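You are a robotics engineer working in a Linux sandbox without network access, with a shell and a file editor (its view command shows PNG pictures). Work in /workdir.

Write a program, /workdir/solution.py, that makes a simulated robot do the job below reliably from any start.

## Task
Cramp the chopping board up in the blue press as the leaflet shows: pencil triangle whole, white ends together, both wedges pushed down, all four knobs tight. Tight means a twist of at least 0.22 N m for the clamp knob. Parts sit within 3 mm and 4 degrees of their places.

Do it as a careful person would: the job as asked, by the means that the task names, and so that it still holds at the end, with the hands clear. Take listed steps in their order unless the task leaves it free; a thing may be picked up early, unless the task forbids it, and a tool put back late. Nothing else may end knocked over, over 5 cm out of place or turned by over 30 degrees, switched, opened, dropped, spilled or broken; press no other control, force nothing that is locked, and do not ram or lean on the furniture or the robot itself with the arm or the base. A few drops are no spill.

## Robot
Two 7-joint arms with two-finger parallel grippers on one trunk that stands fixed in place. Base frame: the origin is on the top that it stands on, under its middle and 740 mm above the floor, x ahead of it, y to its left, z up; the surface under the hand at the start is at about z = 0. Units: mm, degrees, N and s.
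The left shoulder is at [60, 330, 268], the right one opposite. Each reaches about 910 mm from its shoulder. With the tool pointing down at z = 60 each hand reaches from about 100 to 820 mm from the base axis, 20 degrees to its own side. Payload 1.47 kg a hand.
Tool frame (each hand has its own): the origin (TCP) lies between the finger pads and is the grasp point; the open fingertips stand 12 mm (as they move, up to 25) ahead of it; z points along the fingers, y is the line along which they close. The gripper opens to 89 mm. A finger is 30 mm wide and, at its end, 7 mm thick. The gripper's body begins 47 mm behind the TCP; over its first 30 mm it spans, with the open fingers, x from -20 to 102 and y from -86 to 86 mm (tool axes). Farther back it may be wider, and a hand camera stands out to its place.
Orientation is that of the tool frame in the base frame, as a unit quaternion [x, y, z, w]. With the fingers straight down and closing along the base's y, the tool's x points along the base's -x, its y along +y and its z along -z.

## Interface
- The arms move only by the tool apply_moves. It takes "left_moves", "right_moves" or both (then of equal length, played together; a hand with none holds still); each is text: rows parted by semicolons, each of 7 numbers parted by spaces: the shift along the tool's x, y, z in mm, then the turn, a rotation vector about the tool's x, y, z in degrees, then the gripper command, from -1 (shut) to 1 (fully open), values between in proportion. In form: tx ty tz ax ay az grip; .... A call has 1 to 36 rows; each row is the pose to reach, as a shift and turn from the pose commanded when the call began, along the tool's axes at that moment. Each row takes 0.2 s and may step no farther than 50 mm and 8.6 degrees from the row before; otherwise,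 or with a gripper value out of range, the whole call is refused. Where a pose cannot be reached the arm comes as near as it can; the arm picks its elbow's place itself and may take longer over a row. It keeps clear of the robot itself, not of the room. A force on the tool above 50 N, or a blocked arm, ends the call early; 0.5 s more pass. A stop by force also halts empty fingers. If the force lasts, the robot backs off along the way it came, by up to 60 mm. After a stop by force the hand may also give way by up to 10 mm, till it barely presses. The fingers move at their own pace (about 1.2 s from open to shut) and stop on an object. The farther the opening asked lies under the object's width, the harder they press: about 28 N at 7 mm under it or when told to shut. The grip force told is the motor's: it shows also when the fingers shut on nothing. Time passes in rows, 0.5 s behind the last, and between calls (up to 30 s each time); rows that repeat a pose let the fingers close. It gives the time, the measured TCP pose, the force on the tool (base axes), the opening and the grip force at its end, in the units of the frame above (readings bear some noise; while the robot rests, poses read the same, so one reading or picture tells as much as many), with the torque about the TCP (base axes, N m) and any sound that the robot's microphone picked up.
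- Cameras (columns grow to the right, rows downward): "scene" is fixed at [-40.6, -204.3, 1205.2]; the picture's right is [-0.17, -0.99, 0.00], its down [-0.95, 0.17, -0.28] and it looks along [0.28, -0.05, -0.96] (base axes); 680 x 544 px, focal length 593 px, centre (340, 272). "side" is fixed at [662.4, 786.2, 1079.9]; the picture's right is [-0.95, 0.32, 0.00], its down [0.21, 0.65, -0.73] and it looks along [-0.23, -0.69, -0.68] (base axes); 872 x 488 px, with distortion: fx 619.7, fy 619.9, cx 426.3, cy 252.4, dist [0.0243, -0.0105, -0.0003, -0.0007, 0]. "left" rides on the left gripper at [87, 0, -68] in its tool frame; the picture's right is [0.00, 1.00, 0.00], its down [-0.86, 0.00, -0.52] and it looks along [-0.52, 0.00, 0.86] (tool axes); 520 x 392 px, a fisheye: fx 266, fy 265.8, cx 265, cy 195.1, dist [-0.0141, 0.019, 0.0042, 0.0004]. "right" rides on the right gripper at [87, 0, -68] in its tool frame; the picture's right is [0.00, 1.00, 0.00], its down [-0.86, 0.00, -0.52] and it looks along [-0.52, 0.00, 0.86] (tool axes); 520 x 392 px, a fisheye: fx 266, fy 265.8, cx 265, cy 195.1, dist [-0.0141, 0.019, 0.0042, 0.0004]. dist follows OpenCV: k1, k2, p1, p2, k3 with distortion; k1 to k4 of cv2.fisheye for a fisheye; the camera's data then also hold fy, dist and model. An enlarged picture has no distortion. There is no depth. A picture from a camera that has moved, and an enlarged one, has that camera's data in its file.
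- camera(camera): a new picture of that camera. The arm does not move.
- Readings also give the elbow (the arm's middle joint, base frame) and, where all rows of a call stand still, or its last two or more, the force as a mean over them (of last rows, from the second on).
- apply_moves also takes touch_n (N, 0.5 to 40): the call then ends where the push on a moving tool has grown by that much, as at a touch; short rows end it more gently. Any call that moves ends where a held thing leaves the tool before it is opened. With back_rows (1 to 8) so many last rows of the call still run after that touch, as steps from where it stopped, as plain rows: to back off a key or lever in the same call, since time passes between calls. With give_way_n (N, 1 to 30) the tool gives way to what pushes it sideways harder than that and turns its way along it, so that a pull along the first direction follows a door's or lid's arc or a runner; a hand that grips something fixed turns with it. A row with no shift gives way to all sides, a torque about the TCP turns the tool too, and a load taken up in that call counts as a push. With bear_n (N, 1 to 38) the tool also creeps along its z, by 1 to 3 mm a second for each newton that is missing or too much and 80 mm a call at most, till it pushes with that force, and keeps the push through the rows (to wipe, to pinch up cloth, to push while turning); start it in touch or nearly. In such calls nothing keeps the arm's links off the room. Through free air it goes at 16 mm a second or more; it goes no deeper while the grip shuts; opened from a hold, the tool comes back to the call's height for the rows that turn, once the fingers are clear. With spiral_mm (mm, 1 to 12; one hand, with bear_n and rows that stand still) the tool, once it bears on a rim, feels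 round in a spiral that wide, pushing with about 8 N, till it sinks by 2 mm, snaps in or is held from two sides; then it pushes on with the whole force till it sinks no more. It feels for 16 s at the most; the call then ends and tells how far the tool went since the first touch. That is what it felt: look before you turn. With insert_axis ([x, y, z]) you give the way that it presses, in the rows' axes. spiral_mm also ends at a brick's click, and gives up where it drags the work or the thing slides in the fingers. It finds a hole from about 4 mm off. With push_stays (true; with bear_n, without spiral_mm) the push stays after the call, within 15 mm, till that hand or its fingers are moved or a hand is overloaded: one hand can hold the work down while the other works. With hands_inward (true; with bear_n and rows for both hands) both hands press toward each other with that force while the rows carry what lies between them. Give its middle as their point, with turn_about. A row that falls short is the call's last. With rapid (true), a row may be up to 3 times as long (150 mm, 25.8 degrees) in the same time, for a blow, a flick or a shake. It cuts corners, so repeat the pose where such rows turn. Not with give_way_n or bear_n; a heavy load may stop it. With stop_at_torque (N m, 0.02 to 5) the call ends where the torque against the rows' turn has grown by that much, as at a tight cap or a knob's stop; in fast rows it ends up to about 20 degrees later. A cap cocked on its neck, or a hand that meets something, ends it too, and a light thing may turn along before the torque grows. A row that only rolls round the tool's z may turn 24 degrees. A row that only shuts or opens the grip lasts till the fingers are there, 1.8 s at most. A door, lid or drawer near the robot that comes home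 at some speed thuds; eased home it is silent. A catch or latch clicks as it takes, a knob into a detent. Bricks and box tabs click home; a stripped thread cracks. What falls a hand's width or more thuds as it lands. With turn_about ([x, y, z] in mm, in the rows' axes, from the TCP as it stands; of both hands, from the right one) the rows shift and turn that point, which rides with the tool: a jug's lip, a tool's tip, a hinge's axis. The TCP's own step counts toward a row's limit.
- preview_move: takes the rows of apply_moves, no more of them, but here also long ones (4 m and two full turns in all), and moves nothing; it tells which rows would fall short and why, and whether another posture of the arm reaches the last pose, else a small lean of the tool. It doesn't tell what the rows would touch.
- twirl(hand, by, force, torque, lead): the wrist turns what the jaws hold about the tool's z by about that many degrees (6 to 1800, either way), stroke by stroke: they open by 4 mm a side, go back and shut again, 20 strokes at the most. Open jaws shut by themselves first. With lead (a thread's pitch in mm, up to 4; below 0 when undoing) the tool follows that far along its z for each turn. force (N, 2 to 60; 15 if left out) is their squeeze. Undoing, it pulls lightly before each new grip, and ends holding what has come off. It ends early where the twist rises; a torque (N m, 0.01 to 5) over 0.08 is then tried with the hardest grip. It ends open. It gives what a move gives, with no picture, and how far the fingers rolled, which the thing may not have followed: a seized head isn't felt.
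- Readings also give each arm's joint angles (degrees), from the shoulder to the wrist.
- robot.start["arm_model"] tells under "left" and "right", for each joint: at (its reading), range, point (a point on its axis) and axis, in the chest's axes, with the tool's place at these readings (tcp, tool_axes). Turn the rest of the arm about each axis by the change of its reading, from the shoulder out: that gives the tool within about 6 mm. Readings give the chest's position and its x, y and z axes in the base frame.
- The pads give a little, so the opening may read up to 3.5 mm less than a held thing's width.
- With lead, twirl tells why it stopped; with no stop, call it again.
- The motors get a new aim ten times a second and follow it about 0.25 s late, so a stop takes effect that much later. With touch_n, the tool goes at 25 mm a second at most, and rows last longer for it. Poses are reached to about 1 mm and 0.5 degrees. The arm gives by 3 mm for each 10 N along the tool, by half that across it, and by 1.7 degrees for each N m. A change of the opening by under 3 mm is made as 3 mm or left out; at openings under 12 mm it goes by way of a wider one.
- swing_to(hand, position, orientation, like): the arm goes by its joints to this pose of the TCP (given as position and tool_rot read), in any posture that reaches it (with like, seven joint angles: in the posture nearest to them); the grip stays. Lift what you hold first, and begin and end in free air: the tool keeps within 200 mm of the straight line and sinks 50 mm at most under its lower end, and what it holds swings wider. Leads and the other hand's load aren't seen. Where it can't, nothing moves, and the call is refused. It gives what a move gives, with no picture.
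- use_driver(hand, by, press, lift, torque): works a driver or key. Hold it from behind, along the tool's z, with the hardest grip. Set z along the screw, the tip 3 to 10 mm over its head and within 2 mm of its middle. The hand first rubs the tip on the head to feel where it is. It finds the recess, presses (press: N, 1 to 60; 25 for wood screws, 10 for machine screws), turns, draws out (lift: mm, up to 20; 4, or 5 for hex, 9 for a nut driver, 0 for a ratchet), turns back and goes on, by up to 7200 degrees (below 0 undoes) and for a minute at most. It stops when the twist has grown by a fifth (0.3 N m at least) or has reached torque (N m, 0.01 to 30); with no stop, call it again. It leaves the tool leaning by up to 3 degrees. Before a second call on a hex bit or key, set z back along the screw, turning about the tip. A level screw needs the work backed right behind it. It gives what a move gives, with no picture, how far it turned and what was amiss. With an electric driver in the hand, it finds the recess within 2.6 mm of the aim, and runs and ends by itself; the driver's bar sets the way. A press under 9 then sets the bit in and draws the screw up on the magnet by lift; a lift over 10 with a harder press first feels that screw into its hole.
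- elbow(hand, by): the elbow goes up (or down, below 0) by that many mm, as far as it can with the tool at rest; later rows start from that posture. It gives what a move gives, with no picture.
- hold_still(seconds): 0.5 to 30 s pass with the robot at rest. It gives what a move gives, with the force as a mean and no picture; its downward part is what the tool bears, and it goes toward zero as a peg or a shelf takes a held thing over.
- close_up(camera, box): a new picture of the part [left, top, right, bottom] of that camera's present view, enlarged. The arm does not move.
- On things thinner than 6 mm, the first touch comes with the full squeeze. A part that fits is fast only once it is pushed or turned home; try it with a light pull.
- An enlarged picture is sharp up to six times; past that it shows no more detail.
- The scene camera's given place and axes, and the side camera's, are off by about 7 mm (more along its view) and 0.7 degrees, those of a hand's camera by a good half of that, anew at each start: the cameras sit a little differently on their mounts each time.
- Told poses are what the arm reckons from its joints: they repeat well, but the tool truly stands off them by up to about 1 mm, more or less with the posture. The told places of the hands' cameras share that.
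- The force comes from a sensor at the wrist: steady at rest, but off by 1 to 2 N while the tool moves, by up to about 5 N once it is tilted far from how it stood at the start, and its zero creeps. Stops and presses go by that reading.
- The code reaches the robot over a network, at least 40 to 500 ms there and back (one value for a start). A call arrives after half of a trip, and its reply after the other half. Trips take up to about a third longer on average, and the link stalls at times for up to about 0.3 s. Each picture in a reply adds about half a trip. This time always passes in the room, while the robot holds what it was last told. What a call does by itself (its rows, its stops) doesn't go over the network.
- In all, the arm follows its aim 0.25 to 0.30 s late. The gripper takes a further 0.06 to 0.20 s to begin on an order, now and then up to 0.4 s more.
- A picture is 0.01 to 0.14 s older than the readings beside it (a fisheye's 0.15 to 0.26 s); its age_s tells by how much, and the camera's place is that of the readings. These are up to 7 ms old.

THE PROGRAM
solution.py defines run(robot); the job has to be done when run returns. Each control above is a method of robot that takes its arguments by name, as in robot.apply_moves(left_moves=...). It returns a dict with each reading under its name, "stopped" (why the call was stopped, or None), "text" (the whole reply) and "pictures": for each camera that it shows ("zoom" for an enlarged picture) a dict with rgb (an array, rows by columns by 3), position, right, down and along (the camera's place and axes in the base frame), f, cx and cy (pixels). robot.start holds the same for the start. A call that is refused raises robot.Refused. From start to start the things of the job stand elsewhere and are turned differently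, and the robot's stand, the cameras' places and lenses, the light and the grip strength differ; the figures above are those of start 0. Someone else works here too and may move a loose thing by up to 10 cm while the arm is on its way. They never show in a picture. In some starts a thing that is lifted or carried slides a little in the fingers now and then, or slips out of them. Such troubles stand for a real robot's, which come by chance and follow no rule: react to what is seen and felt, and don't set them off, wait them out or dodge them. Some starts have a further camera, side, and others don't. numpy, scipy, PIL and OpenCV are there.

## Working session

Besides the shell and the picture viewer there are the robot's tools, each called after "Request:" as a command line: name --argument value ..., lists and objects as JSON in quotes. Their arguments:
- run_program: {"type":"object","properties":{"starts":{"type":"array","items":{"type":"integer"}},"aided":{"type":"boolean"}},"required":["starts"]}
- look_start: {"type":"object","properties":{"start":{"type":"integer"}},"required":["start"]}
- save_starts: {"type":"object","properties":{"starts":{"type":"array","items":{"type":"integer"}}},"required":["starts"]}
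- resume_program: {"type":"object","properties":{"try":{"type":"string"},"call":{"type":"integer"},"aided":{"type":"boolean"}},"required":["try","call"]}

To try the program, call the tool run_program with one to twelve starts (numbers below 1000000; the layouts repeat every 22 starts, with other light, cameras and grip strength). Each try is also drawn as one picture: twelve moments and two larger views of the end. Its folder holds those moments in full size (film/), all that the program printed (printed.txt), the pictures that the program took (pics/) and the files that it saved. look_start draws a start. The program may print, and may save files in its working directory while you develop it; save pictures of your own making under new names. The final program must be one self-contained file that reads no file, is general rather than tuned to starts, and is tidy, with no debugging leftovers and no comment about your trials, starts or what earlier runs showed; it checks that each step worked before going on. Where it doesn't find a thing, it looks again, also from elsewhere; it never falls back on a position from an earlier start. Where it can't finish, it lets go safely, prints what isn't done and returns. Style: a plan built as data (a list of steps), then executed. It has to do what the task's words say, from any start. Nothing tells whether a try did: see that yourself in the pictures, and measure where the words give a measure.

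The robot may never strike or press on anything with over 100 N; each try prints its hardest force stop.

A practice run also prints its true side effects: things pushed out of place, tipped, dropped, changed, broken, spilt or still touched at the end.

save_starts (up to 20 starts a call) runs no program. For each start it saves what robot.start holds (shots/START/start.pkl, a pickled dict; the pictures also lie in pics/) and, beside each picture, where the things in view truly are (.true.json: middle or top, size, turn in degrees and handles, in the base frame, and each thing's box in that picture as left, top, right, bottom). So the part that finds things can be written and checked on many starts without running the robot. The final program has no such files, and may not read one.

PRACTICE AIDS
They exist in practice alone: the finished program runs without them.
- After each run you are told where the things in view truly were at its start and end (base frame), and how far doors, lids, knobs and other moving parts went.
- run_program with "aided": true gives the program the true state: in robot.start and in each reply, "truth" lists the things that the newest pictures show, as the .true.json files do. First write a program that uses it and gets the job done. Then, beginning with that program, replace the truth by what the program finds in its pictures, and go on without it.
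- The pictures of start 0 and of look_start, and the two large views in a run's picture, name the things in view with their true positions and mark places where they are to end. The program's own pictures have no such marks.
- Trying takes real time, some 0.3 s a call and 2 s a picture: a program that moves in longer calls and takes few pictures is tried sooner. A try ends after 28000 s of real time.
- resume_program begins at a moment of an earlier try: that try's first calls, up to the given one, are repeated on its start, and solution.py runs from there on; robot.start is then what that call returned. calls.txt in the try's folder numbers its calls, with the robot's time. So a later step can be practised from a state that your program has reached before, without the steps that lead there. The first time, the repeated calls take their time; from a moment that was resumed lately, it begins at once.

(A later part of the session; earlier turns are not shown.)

```bash
cd /workdir; ls; wc -l src/*; cat build.sh
```

```text
build.sh
dev
log.sh
mont.py
pics
resume.sh
runs
shots
solution.py
src
start0
truth.json
v
   270 src/a_geo.py
   365 src/b_see.py
   124 src/b_see2.py
   185 src/c_bench.py
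   293 src/d_arm.py
   745 src/e_job.py
  1982 total
#!/bin/bash
cd /workdir
cat src/*.py > solution.py
[ "$1" = final ] || cat dev/hooks.py >> solution.py
for f in "${@:2}"; do cat $f >> solution.py; done
python3 -c "import solution" && wc -l solution.py
```

```bash
cd /workdir; cat src/e_job.py
```

```text
# ---------------------------------------------------------------- grasping

Grasp = namedtuple("Grasp", "score tool opening width at")
Style = namedtuple("Style", "offset leeway depth turns")
STYLES = {"stave": Style(20, 40, 13, (0,)), "strip": Style(10, 60, 12, (0, 180)), "bar": Style(0, 20, 14, (0, 180)),
          "wedge": Style(0, 0, 18, (0, 180)), "knob": Style(0, 3, 13, tuple(range(0, 360, 15)))}
PAD = np.array([(x, 0, z) for x in np.arange(-13.5, 14, 3) for z in np.arange(-28.5, 0, 3)])
PLAYS = ((10, 0), (6, 0), (6, 3), (6, -3), (3.5, 0), (4, 2), (4, -2), (2, 0))
ON_END, ON_EDGE = ([turned(**{axis: angle}) for angle in (90, -90)] for axis in "yx")
TOPPLING = [turned(x=angle) for angle in (42, -42, 138, -138)]
# How a part can be put down: so that it ends upright, one turning move away from that, or two.
WAYS_DOWN = {"stave": ([np.eye(4)] + TOPPLING[:2], ON_END, ON_EDGE + [FLIPPED]),
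             "strip": ([np.eye(4), FLIPPED], ON_END, ON_EDGE),
             "bar": ([np.eye(4), FLIPPED] + TOPPLING, [], ON_EDGE),
             "wedge": ([np.eye(4)], [turned(y=90 - WEDGE_SLOPE), turned(y=WEDGE_SLOPE - 90)] + ON_EDGE, [FLIPPED]),
             "knob": ([np.eye(4)], ON_END + [turned(y=64), turned(y=-64)], [FLIPPED])}


def finger_room(tool, opening, things):
    points, fingers = hand_points(tool, opening), gripper(opening).fingers
    corners = [moved(inv(tool) @ thing.at, thing.shape.corners) for thing in things]
    return min([clearance(points, things, 8), 3 * points[:, 2].min()] + [fingers.distance(c).min() for c in corners])


def roomiest(options, things):
    """The best grasp that has room, from options of (cost, tool, width, the part's pose)."""
    best = None
    trials = [(min(play - abs(shift), 6) - option[0], play, shift, option)
              for option in options for play, shift in PLAYS]
    for bound, play, shift, (cost, tool, width, at) in sorted(trials, key=lambda trial: -trial[0]):
        if best and bound <= best.score:
            break
        way_in = tool, backed(tool, 45), raised(backed(tool, 45), max(CARRY_HEIGHT - 40 - tool[2, 3], 0))
        room = min(finger_room(near @ flat(y=shift), width + 2 * play, things) for near in way_in)
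        score = min(bound, room - 0.5 - cost)
        if room > 0.8 and (best is None or score > best.score):
            best = Grasp(score, tool @ flat(y=shift), width + 2 * play, width, at)
    return best


def best_grasp(arm, part, depth=None, pitch=0):
    """The best grasp from above with which a part that is about upright can be put in the press."""
    style, (_, width, height) = STYLES[part.kind], part.shape.size
    depth, options = depth or style.depth, []
    offsets = np.unique(np.linspace(-1, 1, 9 if style.leeway > 5 else 3) * style.leeway)
    for turn, offset, shallower in itertools.product(style.turns, offsets, (0, depth - 5.5)):
        at, tips = part.at @ flat(yaw=turn), depth - shallower - 0.13 * abs(pitch) - height / 2
        tool = backed(at @ DOWN @ pose((style.offset + offset, 0, tips), (0, pitch, 0)), fingertip(width))
        if tilt_of(at) < 30 and arm.reaches(tool) and arm.reaches(raised(tool, CARRY_HEIGHT - tool[2, 3])):
            cost = 0.8 * abs(offset) / max(style.leeway, 1) + 0.4 * shallower + 0.002 * abs(arm.polar(tool)[3])
            options.append((cost, tool, width, at))
    return roomiest(options, arm.obstacles(part))


def waists(part):
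    """Where fingers can close on a part: its pose, a frame in it whose y is the closing line, and its width there."""
    at, size = part.at, part.shape.size
    if part.kind == "knob":
        heading = np.degrees(np.arctan2(at[2, 1], at[2, 0]))
        turns = range(0, 180, 30) if abs(at[2, 2]) > 0.9 else [0]
        return [(at @ flat(yaw=heading + turn), flat(z=6.5), size[1]) for turn in turns]
    if part.kind == "wedge":
        return [(at, flat(z=18), size[1]), (at, flat(z=18, yaw=90), 17.5)]
    return [(at, flat(share * size[0]) @ turned(x=roll), size[1 + roll // 90])
            for share in (0, 0.15, -0.15, 0.3, -0.3) for roll in (0, 90)]


def ways_down(part, hold, width):
    """How a part that is held so can rest on the bench, each with the number of turning moves that it leaves to do."""
    for moves, rests in enumerate(WAYS_DOWN[part.kind]):
        for rest in rests:
            resting = raised(rest, -moved(rest, part.shape.corners)[:, 2].min())
            tool = resting @ inv(hold)
            if tilt_of(tool @ DOWN) < 62 and hand_points(tool, width)[:, 2].min() > 1:
                yield moves, resting


def come_to_rest(part, at):
    """Notes where a part ends up that is let go at that pose: a long one that leans topples over its lowest edge."""
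    part.put(at)
    if part.shape.radius > 50 and 30 < tilt_of(part.at) < 60:
        corners = moved(part.at, part.shape.corners)
        edge = flat(*corners[np.argsort(corners[:, 2])[:2]].mean(0))
        part.at = edge @ flat(yaw=yaw_of(part.at)) @ turned(*-turn_of(part.at)) @ inv(edge) @ part.at


def loose_grasps(arm, part, most_moves=2):
    """Grasps at any slant that serve to put a part down again, as (moves left, grasp, resting), the best first."""
    groups, things = {}, arm.obstacles(part)
    for (at, waist, width), sign in itertools.product(waists(part), (1, -1)):
        frame = at @ waist
        across = sign * frame[:3, 1]
        down = unit(across[2] * across - (0, 0, 1))
        frame[:3, :3] = np.array([np.cross(across, down), across, down]).T
        for pitch, aside, depth in itertools.product((0, *range(15, 56, 10), *range(-55, -14, 10)),
                                                     (0,) if part.shape.radius > 50 else (0, -8, 8), range(-6, 10, 3)):
            tips = frame @ turned(y=pitch) @ flat(aside, 0, depth)
            tool = backed(tips, fingertip(width))
            if tilt_of(tool @ DOWN) > 60 or not arm.reaches(tool):
                continue
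            hold = inv(tool) @ at
            covered = 9 * (part.distance(moved(tips, PAD + (0, width / 2 - 1.5, 0))) < 0).sum()
            if (covered > 60 and GRIPPER_BODY.distance(moved(hold, part.shape.points)).min() > 5
                    and finger_room(tool, width, things) > 1.5):
                for moves, resting in ways_down(part, hold, width):
                    lean = max(tilt_of(tool @ DOWN), tilt_of(resting @ inv(hold) @ DOWN))
                    cost = 0.05 * lean + 0.03 * abs(waist[0, 3]) + 0.05 * abs(aside) + max(260 - covered, 0) / 80
                    groups.setdefault((moves, tuple(resting.ravel()), sign), []).append((cost, tool, width, at))
    found = [(moves, roomiest(options, things), np.reshape(resting, (4, 4)))
             for (moves, resting, _), options in groups.items() if moves <= most_moves]
    return sorted((way for way in found if way[1]), key=lambda way: 7.5 * way[0] - way[1].score)


def pick_up(arm, part, grasp):
    arm.opening = grasp.opening
    arm.travel(arm.clear_of(grasp.tool))
    arm.grip(grasp.opening)
    if arm.feel(grasp.tool, 5, 5) and norm(arm.tool[:3, 3] - grasp.tool[:3, 3]) > 3:
        part.lose()
        raise Trouble(f"a finger met something beside the {part.name}")
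    arm.grip(0)
    hold = inv(arm.tool) @ grasp.at
    hold[:3, :3], hold[1, 3] = (inv(grasp.tool) @ grasp.at)[:3, :3], 0
    if part.kind == "strip" and abs(arm.width + grasp.width - part.shape.size[1:].sum()) < 0.8:
        part.put(part.at @ turned(x=90))
        raise Trouble("the strip lies on another side than it seemed to")
    part.at, part.last_seen = None, grasp.at
    if not -2.5 < arm.width - grasp.width < 2.2:
        raise Trouble(f"the fingers did not close on the {part.name} as they should")
    arm.held, arm.hold, arm.held_width = part, hold, arm.width
    arm.lift(12)


def set_down(arm, at):
    part = arm.held
    arm.travel(arm.clear_of(arm.carrying(at)))
    arm.feel(arm.carrying(raised(at, -4)), 3, 1.5)
    arm.let_go(12)
    come_to_rest(part, at)
    arm.move(arm.clear_of(arm.tool), 15)


# ---------------------------------------------------------------- the job

SURVEY = {"left": [(520, -30), (340, -30), (340, 220), (520, 220)],
          "right": [(340, -780), (520, -780), (520, -530), (340, -560), (440, -280)]}
SURVEY_HEIGHT = 430.0
THREAD_TOP, THREAD_PITCH = 79.5, 1.25
SEATING, TIGHT = 0.09, 0.32
OUTWARD_CREEP = 0.8
DRAGGING_RANGE = (25, 30, 1.5, 6)


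class Job:
    """The two arms at the bench, and the skills that the plan's steps use."""

    def __init__(self, robot):
        self.bench = Bench()
        self.arms = {side: Arm(robot, side, self.bench) for side in ARM_BASES}
        self.arm, self.part = self.arms["right"], None

    @property
    def press(self):
        return self.bench.press.at

    def use(self, side):
        """That arm, with the other one out of its way."""
        for arm in self.arms.values():
            if arm.side != side:
                arm.park()
        return self.arms[side]

    # -- finding things

    def overview(self, arm, yaw=0):
        arm.opening, views = WIDE_OPEN, []
        for x, y in SURVEY[arm.side]:
            arm.travel(arm.viewpoint(x, y, SURVEY_HEIGHT, yaw, 25))
            views.append(arm.look())
        return views

    def survey(self):
        bench = self.bench
        views = {}
        for side, arm in self.arms.items():
            views[side] = self.overview(self.use(side))
            arm.eye.learn_tint(views[side])
        all_views = views["left"] + views["right"]
        bench.find_press(all_views)
        bench.find_leaflet(all_views)
        for side, over in (("left", (50, 130, 200)), ("right", (30, 0, 190))):
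            arm = self.use(side)
            radius, bearing, height = arm.polar(bench.press.at @ flat(*over))[:3]
            for twist in (-120, 0, 120):
                arm.travel(arm.from_polar(radius, bearing, height, twist, 0, 0))
                views[side].append(arm.look())
            bench.press.at, fit = calibrate(arm.eye, views[side], bench.press.at)
            if fit.support < 0.7:
                raise Trouble(f"the {side} camera does not see the press well")
        bench.find_leaflet(all_views)
        bench.find_rack(all_views)
        bench.find_parts(bench.parts, all_views, WHOLE_AREA)
        bench.mark_border()

    def nearest_arm(self, point):
        """The right arm, unless that point is far from it and nearer to the left one."""
        return self.use(min(("right", "left"), key=lambda side: max(norm(point[:2] - ARM_BASES[side]), 700)))

    def search_near(self, part, point):
        """Looks round that point for the part, however it lies, and then once more from closer by."""
        views = []
        for height, reach, first in ((320, 170, 0), (170 + 0.7 * part.shape.radius, 30, 60)):
            arm = self.nearest_arm(point)
            for bearing in np.radians(first + np.array([0, 120, 240])):
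                views.append(arm.look_at(point + 85 * np.array([np.cos(bearing), np.sin(bearing), 0]), 0, height))
                self.bench.refresh(views[-1])
            found = self.bench.find_fallen(part, views, around(point, reach + part.shape.radius))
            if not found or found[0][0] < 0.8 * GOOD_FIT:
                raise Trouble(f"the {part.name} is not near x {point[0]:.0f}, y {point[1]:.0f}")
            point = found[0][1][:3, 3]
        part.put(found[0][1])

    def search(self, part):
        """Looks for a part that is not where it was: close by first, then over the whole bench."""
        bench = self.bench
        if part.last_seen is not None and attempt(self.search_near, part, part.last_seen[:3, 3]):
            return
        views = [view for side in self.arms for view in self.overview(self.use(side), 20)]
        bench.find_parts(bench.parts, views, WHOLE_AREA)
        if part.at is None and not any(attempt(self.search_near, part, point)
                                       for point in bench.stray_patches(part.kind, views) + [self.press[:3, 3]]):
            raise Trouble(f"the {part.name} is not to be found")

    def locate(self, arm, part, yaw):
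        """Takes a close look at the part and its neighbours; tells whether it is still there."""
        before = part.at
        height = max(230, 0.95 * part.shape.size[0]) + max(part.top() - 60, 0)
        view = self.use(arm.side).look_at(part.at[:3, 3], yaw, height)
        self.bench.refresh(view)
        return self.bench.confirm(part, view) and norm(part.at[:3, 3] - before[:3, 3]) < 15

    # -- fetching parts

    def choose(self, name, **grasping):
        """The step's part: the loose one of that name that is easiest to take. One that is lost is looked for."""
        def trouble(part):
            if part.at is None:
                return 1e6
            grasp = best_grasp(self.arm, part, **grasping)
            return norm(part.at[:2, 3] - self.arm.base) + (3000 if grasp is None else 200 * max(3 - grasp.score, 0))
        if self.part is None:
            loose = [part for part in self.bench.parts if part.name == name and part.place is None]
            self.part = min(loose, key=trouble)
        if self.part.at is None:
            self.search(self.part)
        return self.part

    def fetch(self, name, **grasping):
        """Takes a part up in the right hand; one that it can't take is first moved or turned."""
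        arm = self.arm
        for _ in range(8):
            part = self.choose(name, **grasping)
            grasp = best_grasp(arm, part, **grasping)
            if grasp is None:
                self.rearrange(part, grasping)
            elif self.locate(arm, part, yaw_of(grasp.tool)) and (grasp := best_grasp(arm, part, **grasping)):
                return pick_up(arm, part, grasp)
        raise Trouble(f"the {name} can't be taken hold of")

    def spare_place(self, arm, part, hold, resting, moves, grasping):
        """A free place where the arm can put the part down so, and from which the right hand can go on with it."""
        def serves(at, room):
            there = Thing(part.name, part.kind, part.shape)
            come_to_rest(there, at)
            if moves:
                return any(grasp.score > 0.5 for _, grasp, _ in loose_grasps(self.arm, there, moves - 1))
            grasp = best_grasp(self.arm, there, **grasping)
            return grasp and grasp.score > min(room / 8, 4.5) and self.arm.reaches(raised(grasp.tool, 170))

        def reachable(at):
            tool = at @ inv(hold)
            handy = 370 < self.arm.polar(at)[0] < 540 and norm((at - part.last_seen)[:2, 3]) > 45
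            return ((handy or not moves) and arm.reaches(tool) and arm.reaches(raised(tool, 140))
                    and arm.room(raised(tool, 25), 12, hold, part) >= 12
                    and finger_room(raised(tool, 3), opening, things) >= 3)
        lying, opening = part.at, np.ptp(moved(hold, part.shape.corners)[:, 1]) + 14
        part.lose()
        things = self.bench.things()
        places = ((at, room) for room in (60, 36, 12)
                  for at in self.bench.free_places(part, resting, room) if reachable(at))
< truncated lines 291-415 >
..., 4), 4), 3) else 4
        if height > max(drop + 5, 13):
            raise Trouble(f"the {part.name} met something above the rails")
        if back and not arm.feel(over(7, -gap, height), 3, 1):
            raise Trouble(f"the {part.name} did not reach the back fence")
        arm.feel(over(self.in_press(arm.held_at())[0, 3] - 1 if back else 0, -gap, -3), 3, 1.5)
        arm.let_go(3.5)
        arm.lift(45)

    def shove(self, part, place, gap, x):
        """Pushes the part toward the side fence with one fingertip, from that gap to its place."""
        arm, face = self.arm, place[1, 3] - part.shape.size[1] / 2
        start, depth = face - gap - 2.5, place[2, 3] + part.shape.size[2] / 2 - 5
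        arm.opening = 80

        def tip_at(y, z):
            return self.press @ flat(x, y, z) @ finger
        for pitch in (0, 8, 15):
            finger = turned(y=pitch) @ turned(x=12) @ DOWN @ pose((0, -arm.opening / 2, -fingertip(arm.opening)))
            if arm.reaches(tip_at(face + 5, depth - 10)):
                break
        arm.travel(tip_at(start, 100), 0)
        arm.move(tip_at(start, 66))
        arm.grip(arm.opening)
        if arm.feel(tip_at(start, depth), 4) and (arm.tool @ inv(finger))[2, 3] > depth + 2:
            raise Trouble(f"the finger did not get behind the {part.name}")
        arm.feel(tip_at(face + 5, depth), 5, 2)
        reached = self.in_press(arm.tool @ inv(finger))[1, 3]
        part.at = self.press @ flat(y=reached - face) @ place
        arm.follow([tip_at(reached - 2, depth + up) for up in (2, 20, 45)])
        return face - reached

    def lay(self, name, y, depth, gap, floor=0, shoves=(0,)):
        arm, part = self.arm, self.choose(name, depth=depth)
        place = flat(0, y, RAIL_TOP + part.shape.size[2] / 2)
        if self.lies_near(part, place, DRAGGING_RANGE):
            self.drag(self.use("right"), part, (self.press @ flat(y=-1) @ place - part.at)[:3, 3] * (1, 1, 0))
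        else:
            self.fetch(name, depth=depth)
            self.lower_onto_rails(place, gap, floor)
        for _ in range(3):
            for x in shoves:
                self.shove(part, place, max(gap, 10), x)
            self.inspect(part, place)
            if self.lies_near(part, place, (2.2, 2.2, 1, 1.5)):
                return self.done(part, place)
            if not self.lies_near(part, place, DRAGGING_RANGE):
                break
            self.drag(arm, part, (self.press @ place - part.at)[:3, 3] * (1, 1, 0))
        raise Trouble(f"the {part.name} does not lie at its place")

    def true_up(self):
        """Looks at each laid stave and strip once more, and slides any whose ends have got out of line."""
        laid = [part for part in self.bench.parts if part.place is not None]
        for part in sorted(laid, key=lambda part: part.place[1, 3]):
            for _ in range(3):
                self.inspect(part, part.place, 0.35)
                off = self.offset(part, part.place)[0]
                if abs(off) < 2.2:
                    break
                self.drag(self.arm, part, -off * self.press[:3, 0])
            else:
                raise Trouble(f"the {part.name} does not get into line")

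    # -- wedges

    def wedge(self, x):
        arm, part = self.arm, self.choose("wedge")
        place = flat(x, -134, 21, -90) @ turned(y=WEDGE_SLOPE) @ flat(z=30)

        def over(height, y=0):
            return arm.carrying(self.press @ flat(y=y) @ place @ flat(z=height))
        self.fetch("wedge")
        arm.travel(over(55))
        arm.check_hold()
        for y in (0, -1.5, 1.5, -3, 3):
            arm.move(over(35, y))
            arm.feel(over(2, y), 4, 2)
            if arm.held_at()[2, 3] < place[2, 3] + 22:
                break
        else:
            raise Trouble("the wedge does not enter the gap")
        arm.press(flat(-OUTWARD_CREEP) @ over(0), 22, 2, -(self.press @ place)[:3, 2])
        arm.let_go(10)
        arm.lift(40)
        self.done(part, place)

    def on_wedge(self, at, depth, opening):
        """The tool pose with the fingertips that far below the top of a wedge."""
        tools = [backed(at @ flat(z=30 - depth, yaw=turn) @ DOWN, fingertip(opening)) for turn in (0, 180)]
        return min(tools, key=lambda tool: abs(self.arm.polar(tool)[3]))

    def push_down(self, wedge):
        """Presses the wedge home with shut fingers; returns how far it then stands above its place."""
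        arm, tool = self.arm, self.on_wedge(self.press @ wedge.place, 0, 0)
        arm.opening = 0
        arm.travel(backed(tool, 30))
        arm.grip(0)
        if not arm.feel(backed(tool, -8), 2, 1.5):
            raise Trouble("the wedge is not felt at its place")
        arm.press(backed(tool, -1), 42, 5, tool[:3, 2])
        height = arm.tool[2, 3] - tool[2, 3]
        arm.lift(25)
        return height

    def slide_wedge(self, wedge, by):
        """Takes a driven wedge by its head and slides it along the gap."""
        arm, tool = self.arm, self.on_wedge(wedge.at, 8, 30)
        arm.opening = 40
        arm.travel(backed(tool, 25))
        arm.grip(40)
        if not arm.feel(tool, 5):
            arm.grip(0)
            arm.press(flat(*by * self.press[:3, 0]) @ arm.tool, 35, 2, np.sign(by) * self.press[:3, 0])
            arm.grip(40)
        arm.lift(25)

    def seat_wedges(self):
        """Sees that both wedges stand at their places, and presses them home."""
        wedges = [part for part in self.bench.parts if part.kind == "wedge"]
        for wedge in wedges:
            self.push_down(wedge)
            for _ in range(3):
                self.inspect(wedge, wedge.place, 0.35)
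                off = self.offset(wedge, wedge.place)[0]
                if abs(off) < 1.7:
                    break
                self.slide_wedge(wedge, -off)
        if max(self.push_down(wedge) for wedge in wedges) > 1.5:
            raise Trouble("a wedge does not go down")

    # -- bars

    def over_studs(self, place):
        """Lowers the held bar over its studs; where it catches on them, it is rubbed to and fro till it goes on."""
        arm, entered = self.arm, STUD_TOP - BOARD_TOP - 6

        def over(height, x=0, y=0):
            return arm.carrying(self.press @ flat(x, aside + y, height) @ place)

        def height():
            return arm.held_at()[2, 3] - place[2, 3]

        def rub(level, x, y):
            arm.follow([over(level, x * k / 3, y * k / 3) for k in (0, 1, 2, 3, 3, 2, 1, 0, -1, -2, -3, -3, -2, -1, 0)])
        for aside in sorted(np.arange(-5, 6) * 1.7, key=abs):
            arm.travel(over(entered + 16), 0)
            if arm.feel(over(entered), 4, 2):
                rub(height() - 2, 3, 0)
                if arm.feel(over(entered), 4, 2):
                    continue
            rub(entered, 2.5, 0)
            for stroke in ((0, 2.5), (2.5, 0), (0, 3.5), (0, 0)):
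                arm.feel(over(-4), 7, 2.5)
                if height() < 4:
                    return
                rub(height() - 2, *stroke)
            break
        arm.move(over(entered + 16), 5)
        raise Trouble("the bar does not go over the studs")

    def bar(self, x, pitch):
        """Puts a bar over its two studs. They set its place lengthwise, where its ends may not show."""
        arm, part = self.arm, self.choose("bar", pitch=pitch)
        place = flat(x, 0, (BOARD_TOP + BAR_TOP) / 2, -90)
        if not self.lies_near(part, place, (5, 6, 4, 2)):
            self.fetch("bar", pitch=pitch)
            self.over_studs(place)
            arm.let_go(10)
            arm.lift(50)
        self.inspect(part, place)
        if not self.lies_near(part, place, (3, 20, 1, 1)):
            part.lose()
            raise Trouble("the bar does not lie at its place")
        self.done(part, place)

    # -- knobs

    def on_stud(self, x, y, bottom):
        """Tool poses that hold a knob on that stud, as a function of the twist, and how far the twist may go."""
        tool = self.press @ flat(x, y, bottom + 30 - STYLES["knob"].depth + fingertip(35))
        radius, bearing, height = self.arm.polar(tool)[:3]

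        def twisted(twist):
            return self.arm.from_polar(radius, bearing, height, twist, 0, 0)
        hand = gripper(45).points
        limit = next(limit for limit in range(150, 0, -10) if all(
            clearance(moved(twisted(twist), hand), COLUMNS + [self.bench.leaflet], 12) >= 12
            for twist in range(-limit, limit + 1, 10)))
        return twisted, limit

    def start_knob(self, x, y):
        self.fetch("knob")
        arm, part = self.arm, self.part
        twisted, limit = self.on_stud(x, y, STUD_TOP)

        def over(height, twist, shift=(0, 0)):
            knob = self.press @ flat(x + shift[0], y + shift[1], STUD_TOP + 15 + height)
            return arm.carrying(flat(*knob[:3, 3], yaw_of(twisted(twist))))
        arm.travel(over(25, limit))
        arm.check_hold()
        for shift in ((0, 0), (1.5, 0), (-1.5, 0), (0, 1.5), (0, -1.5)):
            arm.travel(over(8, limit, shift))
            if not arm.feel(over(-9, limit, shift), 3, 1.5):
                raise Trouble("the knob does not meet the stud")
            arm.bear(4)
            height = arm.held_at()[2, 3] - STUD_TOP - 15
            arm.follow([over(height, twist, shift) for twist in np.linspace(limit, -limit, 40)[1:]], 0, bear_n=4)
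            if arm.feel(raised(arm.tool, 6), 7, 1):
                break
        else:
            raise Trouble("the knob does not take to the thread")
        arm.let_go(10)
        self.done(part, flat(x, y, BAR_TOP + 15))
        part.height = THREAD_TOP - THREAD_PITCH * limit / 180

    def knob_on(self, x, y):
        return next(part for part in self.bench.parts
                    if part.kind == "knob" and part.place is not None and np.allclose(part.place[:2, 3], (x, y)))

    def take_knob(self, knob, twist):
        """Grips a knob on its stud, with the hand twisted so."""
        arm, (twisted, _) = self.arm, self.on_stud(*knob.place[:2, 3], knob.height)
        if norm(arm.tool[:2, 3] - twisted(0)[:2, 3]) > 6:
            arm.opening = 45
            arm.travel(raised(twisted(twist), 25))
            arm.grip(45)
        else:
            arm.grip(45)
            arm.roll(arm.polar(arm.tool)[3] - twist, 24)
            arm.move(raised(twisted(twist), 3))
        if arm.feel(twisted(twist), 5) and arm.tool[2, 3] > twisted(0)[2, 3] + 3:
            raise Trouble("a finger met the knob's top")
        arm.grip(0)
        if abs(arm.width - 34.5) > 2.5:
            raise Trouble("the knob is not felt on its stud")

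    def wind(self, knob, depth, step):
        """Turns a knob in strokes by that depth, down or up; tells whether it met something on the way down."""
        arm, goal = self.arm, knob.height - depth
        limit = self.on_stud(*knob.place[:2, 3], knob.height)[1]
        while abs(knob.height - goal) > 0.03:
            stroke = np.clip(360 * (knob.height - goal) / THREAD_PITCH, -2 * limit, 2 * limit)
            self.take_knob(knob, stroke / 2)
            met = arm.roll(stroke, step, **({"stop_at_torque": SEATING} if depth > 0 else {}))
            if met:
                met = arm.roll(18, 2, stop_at_torque=SEATING)
                stroke = stroke / 2 - arm.polar(arm.tool)[3]
            knob.height -= THREAD_PITCH * stroke / 360
            if met:
                return True
        return False

    def leave_knob(self):
        self.arm.grip(45)
        self.arm.lift(40)

    def run_down(self, x, y):
        knob = self.knob_on(x, y)
        self.wind(knob, knob.height - BAR_TOP - 0.8, 24)
        self.leave_knob()

    def even_up(self, x):
        """Seats both knobs of a bar so that it lies flat: the first to meet it tips it, and is eased off again."""
        first, second = self.knob_on(x, -STUD_Y), self.knob_on(x, STUD_Y)
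        for knob in (first, second):
            if not self.wind(knob, 5, 9):
                raise Trouble("a knob does not meet its bar")
            if knob is first:
                self.wind(first, min(first.height - second.height, 0) / 6 - 0.08, 9)
            self.leave_knob()

    def tighten(self, x, y):
        arm, knob = self.arm, self.knob_on(x, y)
        for _ in range(4):
            self.take_knob(knob, 60)
            twists = [0, 0]
            arm.roll(90, 2.5, stop_at_torque=0.6 * TIGHT)
            while arm.polar(arm.tool)[3] > -60:
                arm.roll(3, 1.5)
                twists.append(arm.moment[2])
                if np.median(twists[-3:]) > TIGHT or (np.array(twists) > 0.8 * TIGHT).sum() > 12:
                    return self.leave_knob()
        raise Trouble("a knob does not get tight")

    def withdraw(self):
        for arm in self.arms.values():
            if arm.held:
                arm.feel(raised(arm.tool, -arm.tool[2, 3]), 3)
                arm.let_go(14)
                arm.lift(60)
            arm.opening = WIDE_OPEN
            arm.park()


# ---------------------------------------------------------------- the plan

Step = namedtuple("Step", "what skill details")
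STUDS = [(x, y) for x in (STUD_X, -STUD_X) for y in (STUD_Y, -STUD_Y)]
PLAN = [
    Step("survey the bench", Job.survey, {}),
    Step("lay a strip at the side fence", Job.lay, dict(name="strip", y=134, depth=12, gap=16.5)),
    *[Step(f"lay stave {k + 1}", Job.lay, dict(name=f"stave {k + 1}", y=STAVE_PLACES[k], depth=13, gap=16.5))
      for k in range(5)],
    Step("lay stave 6", Job.lay, dict(name="stave 6", y=STAVE_PLACES[5], depth=9, gap=10.5, floor=45.5)),
    Step("lay the second strip", Job.lay, dict(name="strip", y=-122, depth=6.5, gap=1, floor=51, shoves=(76, -76))),
    Step("see that the ends are in line", Job.true_up, {}),
    Step("drive the back wedge", Job.wedge, dict(x=34)),
    Step("drive the front wedge", Job.wedge, dict(x=-34)),
    Step("push both wedges down", Job.seat_wedges, {}),
    Step("put on the back bar", Job.bar, dict(x=STUD_X, pitch=0)),
    Step("put on the front bar", Job.bar, dict(x=-STUD_X, pitch=25)),
    Step("see that the wedges are still home", Job.seat_wedges, {}),
    *[Step(what, skill, dict(x=x, y=y)) for x, y in STUDS
      for what, skill in (("start a knob on its stud", Job.start_knob), ("run the knob down", Job.run_down))],
    *[Step("seat a bar's knobs evenly", Job.even_up, dict(x=x)) for x in (STUD_X, -STUD_X)],
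    *[Step("tighten a knob", Job.tighten, dict(x=x, y=y)) for x, y in 2 * STUDS[::-1]],
    Step("take the hands away", Job.withdraw, {}),
]
ATTEMPTS = 8


def run(robot):
    job = Job(robot)
    for number, step in enumerate(PLAN):
        if not any((tries == 0 or attempt(job.recover)) and attempt(step.skill, job, **step.details)
                   for tries in range(ATTEMPTS)):
            attempt(job.withdraw)
            print("Not done:", "; ".join(step.what for step in PLAN[number:]))
            return
    print("The board is cramped up.")
```

```bash
cd /workdir; sed -n 288,418p src/e_job.py
```

```text
        things = self.bench.things()
        places = ((at, room) for room in (60, 36, 12)
                  for at in self.bench.free_places(part, resting, room) if reachable(at))
        place = next((at for at, room in itertools.islice(places, 60 if moves else None) if serves(at, room)), None)
        part.at = lying
        return place

    def rearrange(self, part, grasping):
        """Moves a part to a better place, and turns it toward upright as far as one grasp allows."""
        def plan(arms):
            ways = [(7.5 * moves - grasp.score + 3 * rank, arm, moves, grasp, resting)
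                    for rank, arm in enumerate(arms) for moves, grasp, resting in loose_grasps(arm, part)[:8]]
            for _, arm, moves, grasp, resting in sorted(ways, key=lambda way: way[0]):
                place = self.spare_place(arm, part, inv(grasp.tool) @ grasp.at, resting, moves, grasping)
                if place is not None:
                    return arm, grasp, place
        move = plan(sorted(self.arms.values(), key=lambda arm: norm(part.at[:2, 3] - arm.base) - 150 * arm.handed))
        arm = move[0] if move else self.nearest_arm(part.at[:3, 3])
        if not self.locate(arm, part, yaw_of(part.at)):
            return
        if move is None:
            self.loosen(part)
        elif move := plan([arm]):
            pick_up(arm, part, move[1])
            set_down(arm, move[2])

    def drag(self, arm, part, way):
        """Slides a part by that way, with the shut fingertips pressed on its top."""
        middle = np.array(part.at[:3, 3])
        line = middle + np.outer(np.arange(40), (0, 0, 1))
        top = flat(*line[part.distance(line) < 0][-1], yaw_of(part.at))
        arm.opening = 0
        leans = [turned(y=-20), turned(y=20)] + [flat(yaw=turn) @ turned(x=28) for turn in range(0, 360, 30)]
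        tools = (backed(top @ lean @ flat(yaw=turn) @ DOWN, fingertip(0))
                 for lean in [np.eye(4)] + leans for turn in (0, 180, 90, -90))
        tool = next((tool for tool in tools if arm.reaches(tool) and arm.reaches(flat(*way) @ tool)
                     and arm.room(raised(tool, 12), 4) >= 4), None)
        if tool is None:
            raise Trouble(f"the {part.name} is out of reach")
        arm.travel(raised(tool, 25))
        arm.grip(0)
        arm.feel(raised(tool, -8), 2, 1.5)
        arm.bear(7)
        arm.follow(arm.line(arm.tool, flat(*way) @ arm.tool, 2), bear_n=7)
        arm.lift(30)
        part.at = flat(*way) @ part.at

    def loosen(self, part):
        """Drags a part that leaves the fingers no room to where it has the most."""
        arm, things, lying = self.nearest_arm(part.at[:3, 3]), self.bench.things(part), part.at
        core = moved(lying, part.shape.points * (1 - 3 / part.shape.size))
        core = core[core[:, 2] > core[:, 2].min() + 4]

        def gain(way):
            part.at = flat(*way) @ lying
            if (min(clearance(core + share * way, things, 1) for share in np.linspace(0.2, 1, 6)) <= 0
                    or self.bench.inside(part.at[:2, 3]) < min(self.bench.inside(lying[:2, 3]), 0)):
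                return -100
            grasp = best_grasp(arm, part)
            return (clearance(core + way, things) - 0.05 * norm(way) + 10 * (arm.polar(part.at)[0] > 230)
                    + (20 + 2 * grasp.score if grasp else 0))
        way = max((flat(yaw=yaw_of(lying) + turn)[:3, 0] * length
                   for turn in range(0, 360, 45) for length in (12, 25, 50, 90, 140)), key=gain)
        part.at = lying
        self.drag(arm, part, way)
        part.lose()

    def put_aside(self, arm):
        """Puts the held part down, to be looked at afresh: it may not have sat in the fingers as it seemed to."""
        part = arm.held
        places = (self.spare_place(arm, part, arm.hold, resting, moves, {})
                  for moves, resting in ways_down(part, arm.hold, arm.width))
        set_down(arm, next((place for place in places if place is not None), part.last_seen))
        part.lose()

    def recover(self):
        """After trouble, gets both hands empty and clear of the work."""
        for arm in self.arms.values():
            if not (attempt(arm.retreat) or attempt(arm.retreat)) and arm.tool[2, 3] > CARRY_HEIGHT:
                arm.unwind(arm.high_pose())
            if arm.held:
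                self.put_aside(arm)

    # -- checking

    def in_press(self, at):
        return inv(self.press) @ at

    def offset(self, part, place):
        """How far the part is from its place: along the press's x, y and z, and by which angle."""
        at = self.in_press(part.at)
        turns = (0,) if part.kind == "stave" else (0, 180)
        return *(at - place)[:3, 3], min(norm(turn_of(inv(place) @ at @ flat(yaw=turn))) for turn in turns)

    def lies_near(self, part, place, leeway):
        return (np.abs(self.offset(part, place)) < leeway).all()

    def inspect(self, part, place, least=0.6):
        """Looks how a part in the press lies; if it does not show well, then also from other sides."""
        at, height = self.press @ place, max(260, 0.8 * part.shape.size[0])
        blockers = self.bench.near(at, part.shape.radius, part)
        for aside, turn in ((0, 90), (-45, 60), (45, 120)):
            view = self.use("right").look_at(moved(at, (0, aside, 0)), yaw_of(at) + turn, height)
            fits = [settle(part.shape, at @ flat(*shift), [view], (4, 3, 2, 1.5), blockers)
                    for shift in ((0, 0), (0, -4), (0, -9), (0, 6), (-7, 0), (-15, 0), (7, 0))]
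            part.at, fit = max(fits, key=lambda found: found[1].support + 0.04 * (found is fits[0]))
            if fit.support > least and self.bench.confirm(part, view):
                return
        part.lose()
        raise Trouble(f"the {part.name} is not seen at its place")

    def done(self, part, place):
        part.place, part.at, self.part = place, self.press @ place, None

    # -- strips and staves

    def lower_onto_rails(self, place, gap, floor):
        """Lays the held part down that far from its place; the fingertips stay above the floor height."""
        arm, part = self.arm, self.arm.held
        back = 4 if part.kind == "stave" else 0
        arm.travel(arm.carrying(self.press @ flat(-back, -gap, 70) @ place))
        arm.check_hold()
        drop = floor - (arm.carrying(place) @ pose((0, 0, fingertip(arm.width))))[2, 3]

        def over(x, y, z):
            return arm.carrying(self.press @ flat(x, y, max(z, drop)) @ place)
        arm.move(over(-back, -max(gap, 4), 27))
        height = arm.held_at()[2, 3] - place[2, 3] + 2 if arm.feel(over(-back, -max(gap, 4), 4), 3) else 4
        if height > max(drop + 5, 13):
            raise Trouble(f"the {part.name} met something above the rails")
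        if back and not arm.feel(over(7, -gap, height), 3, 1):
```

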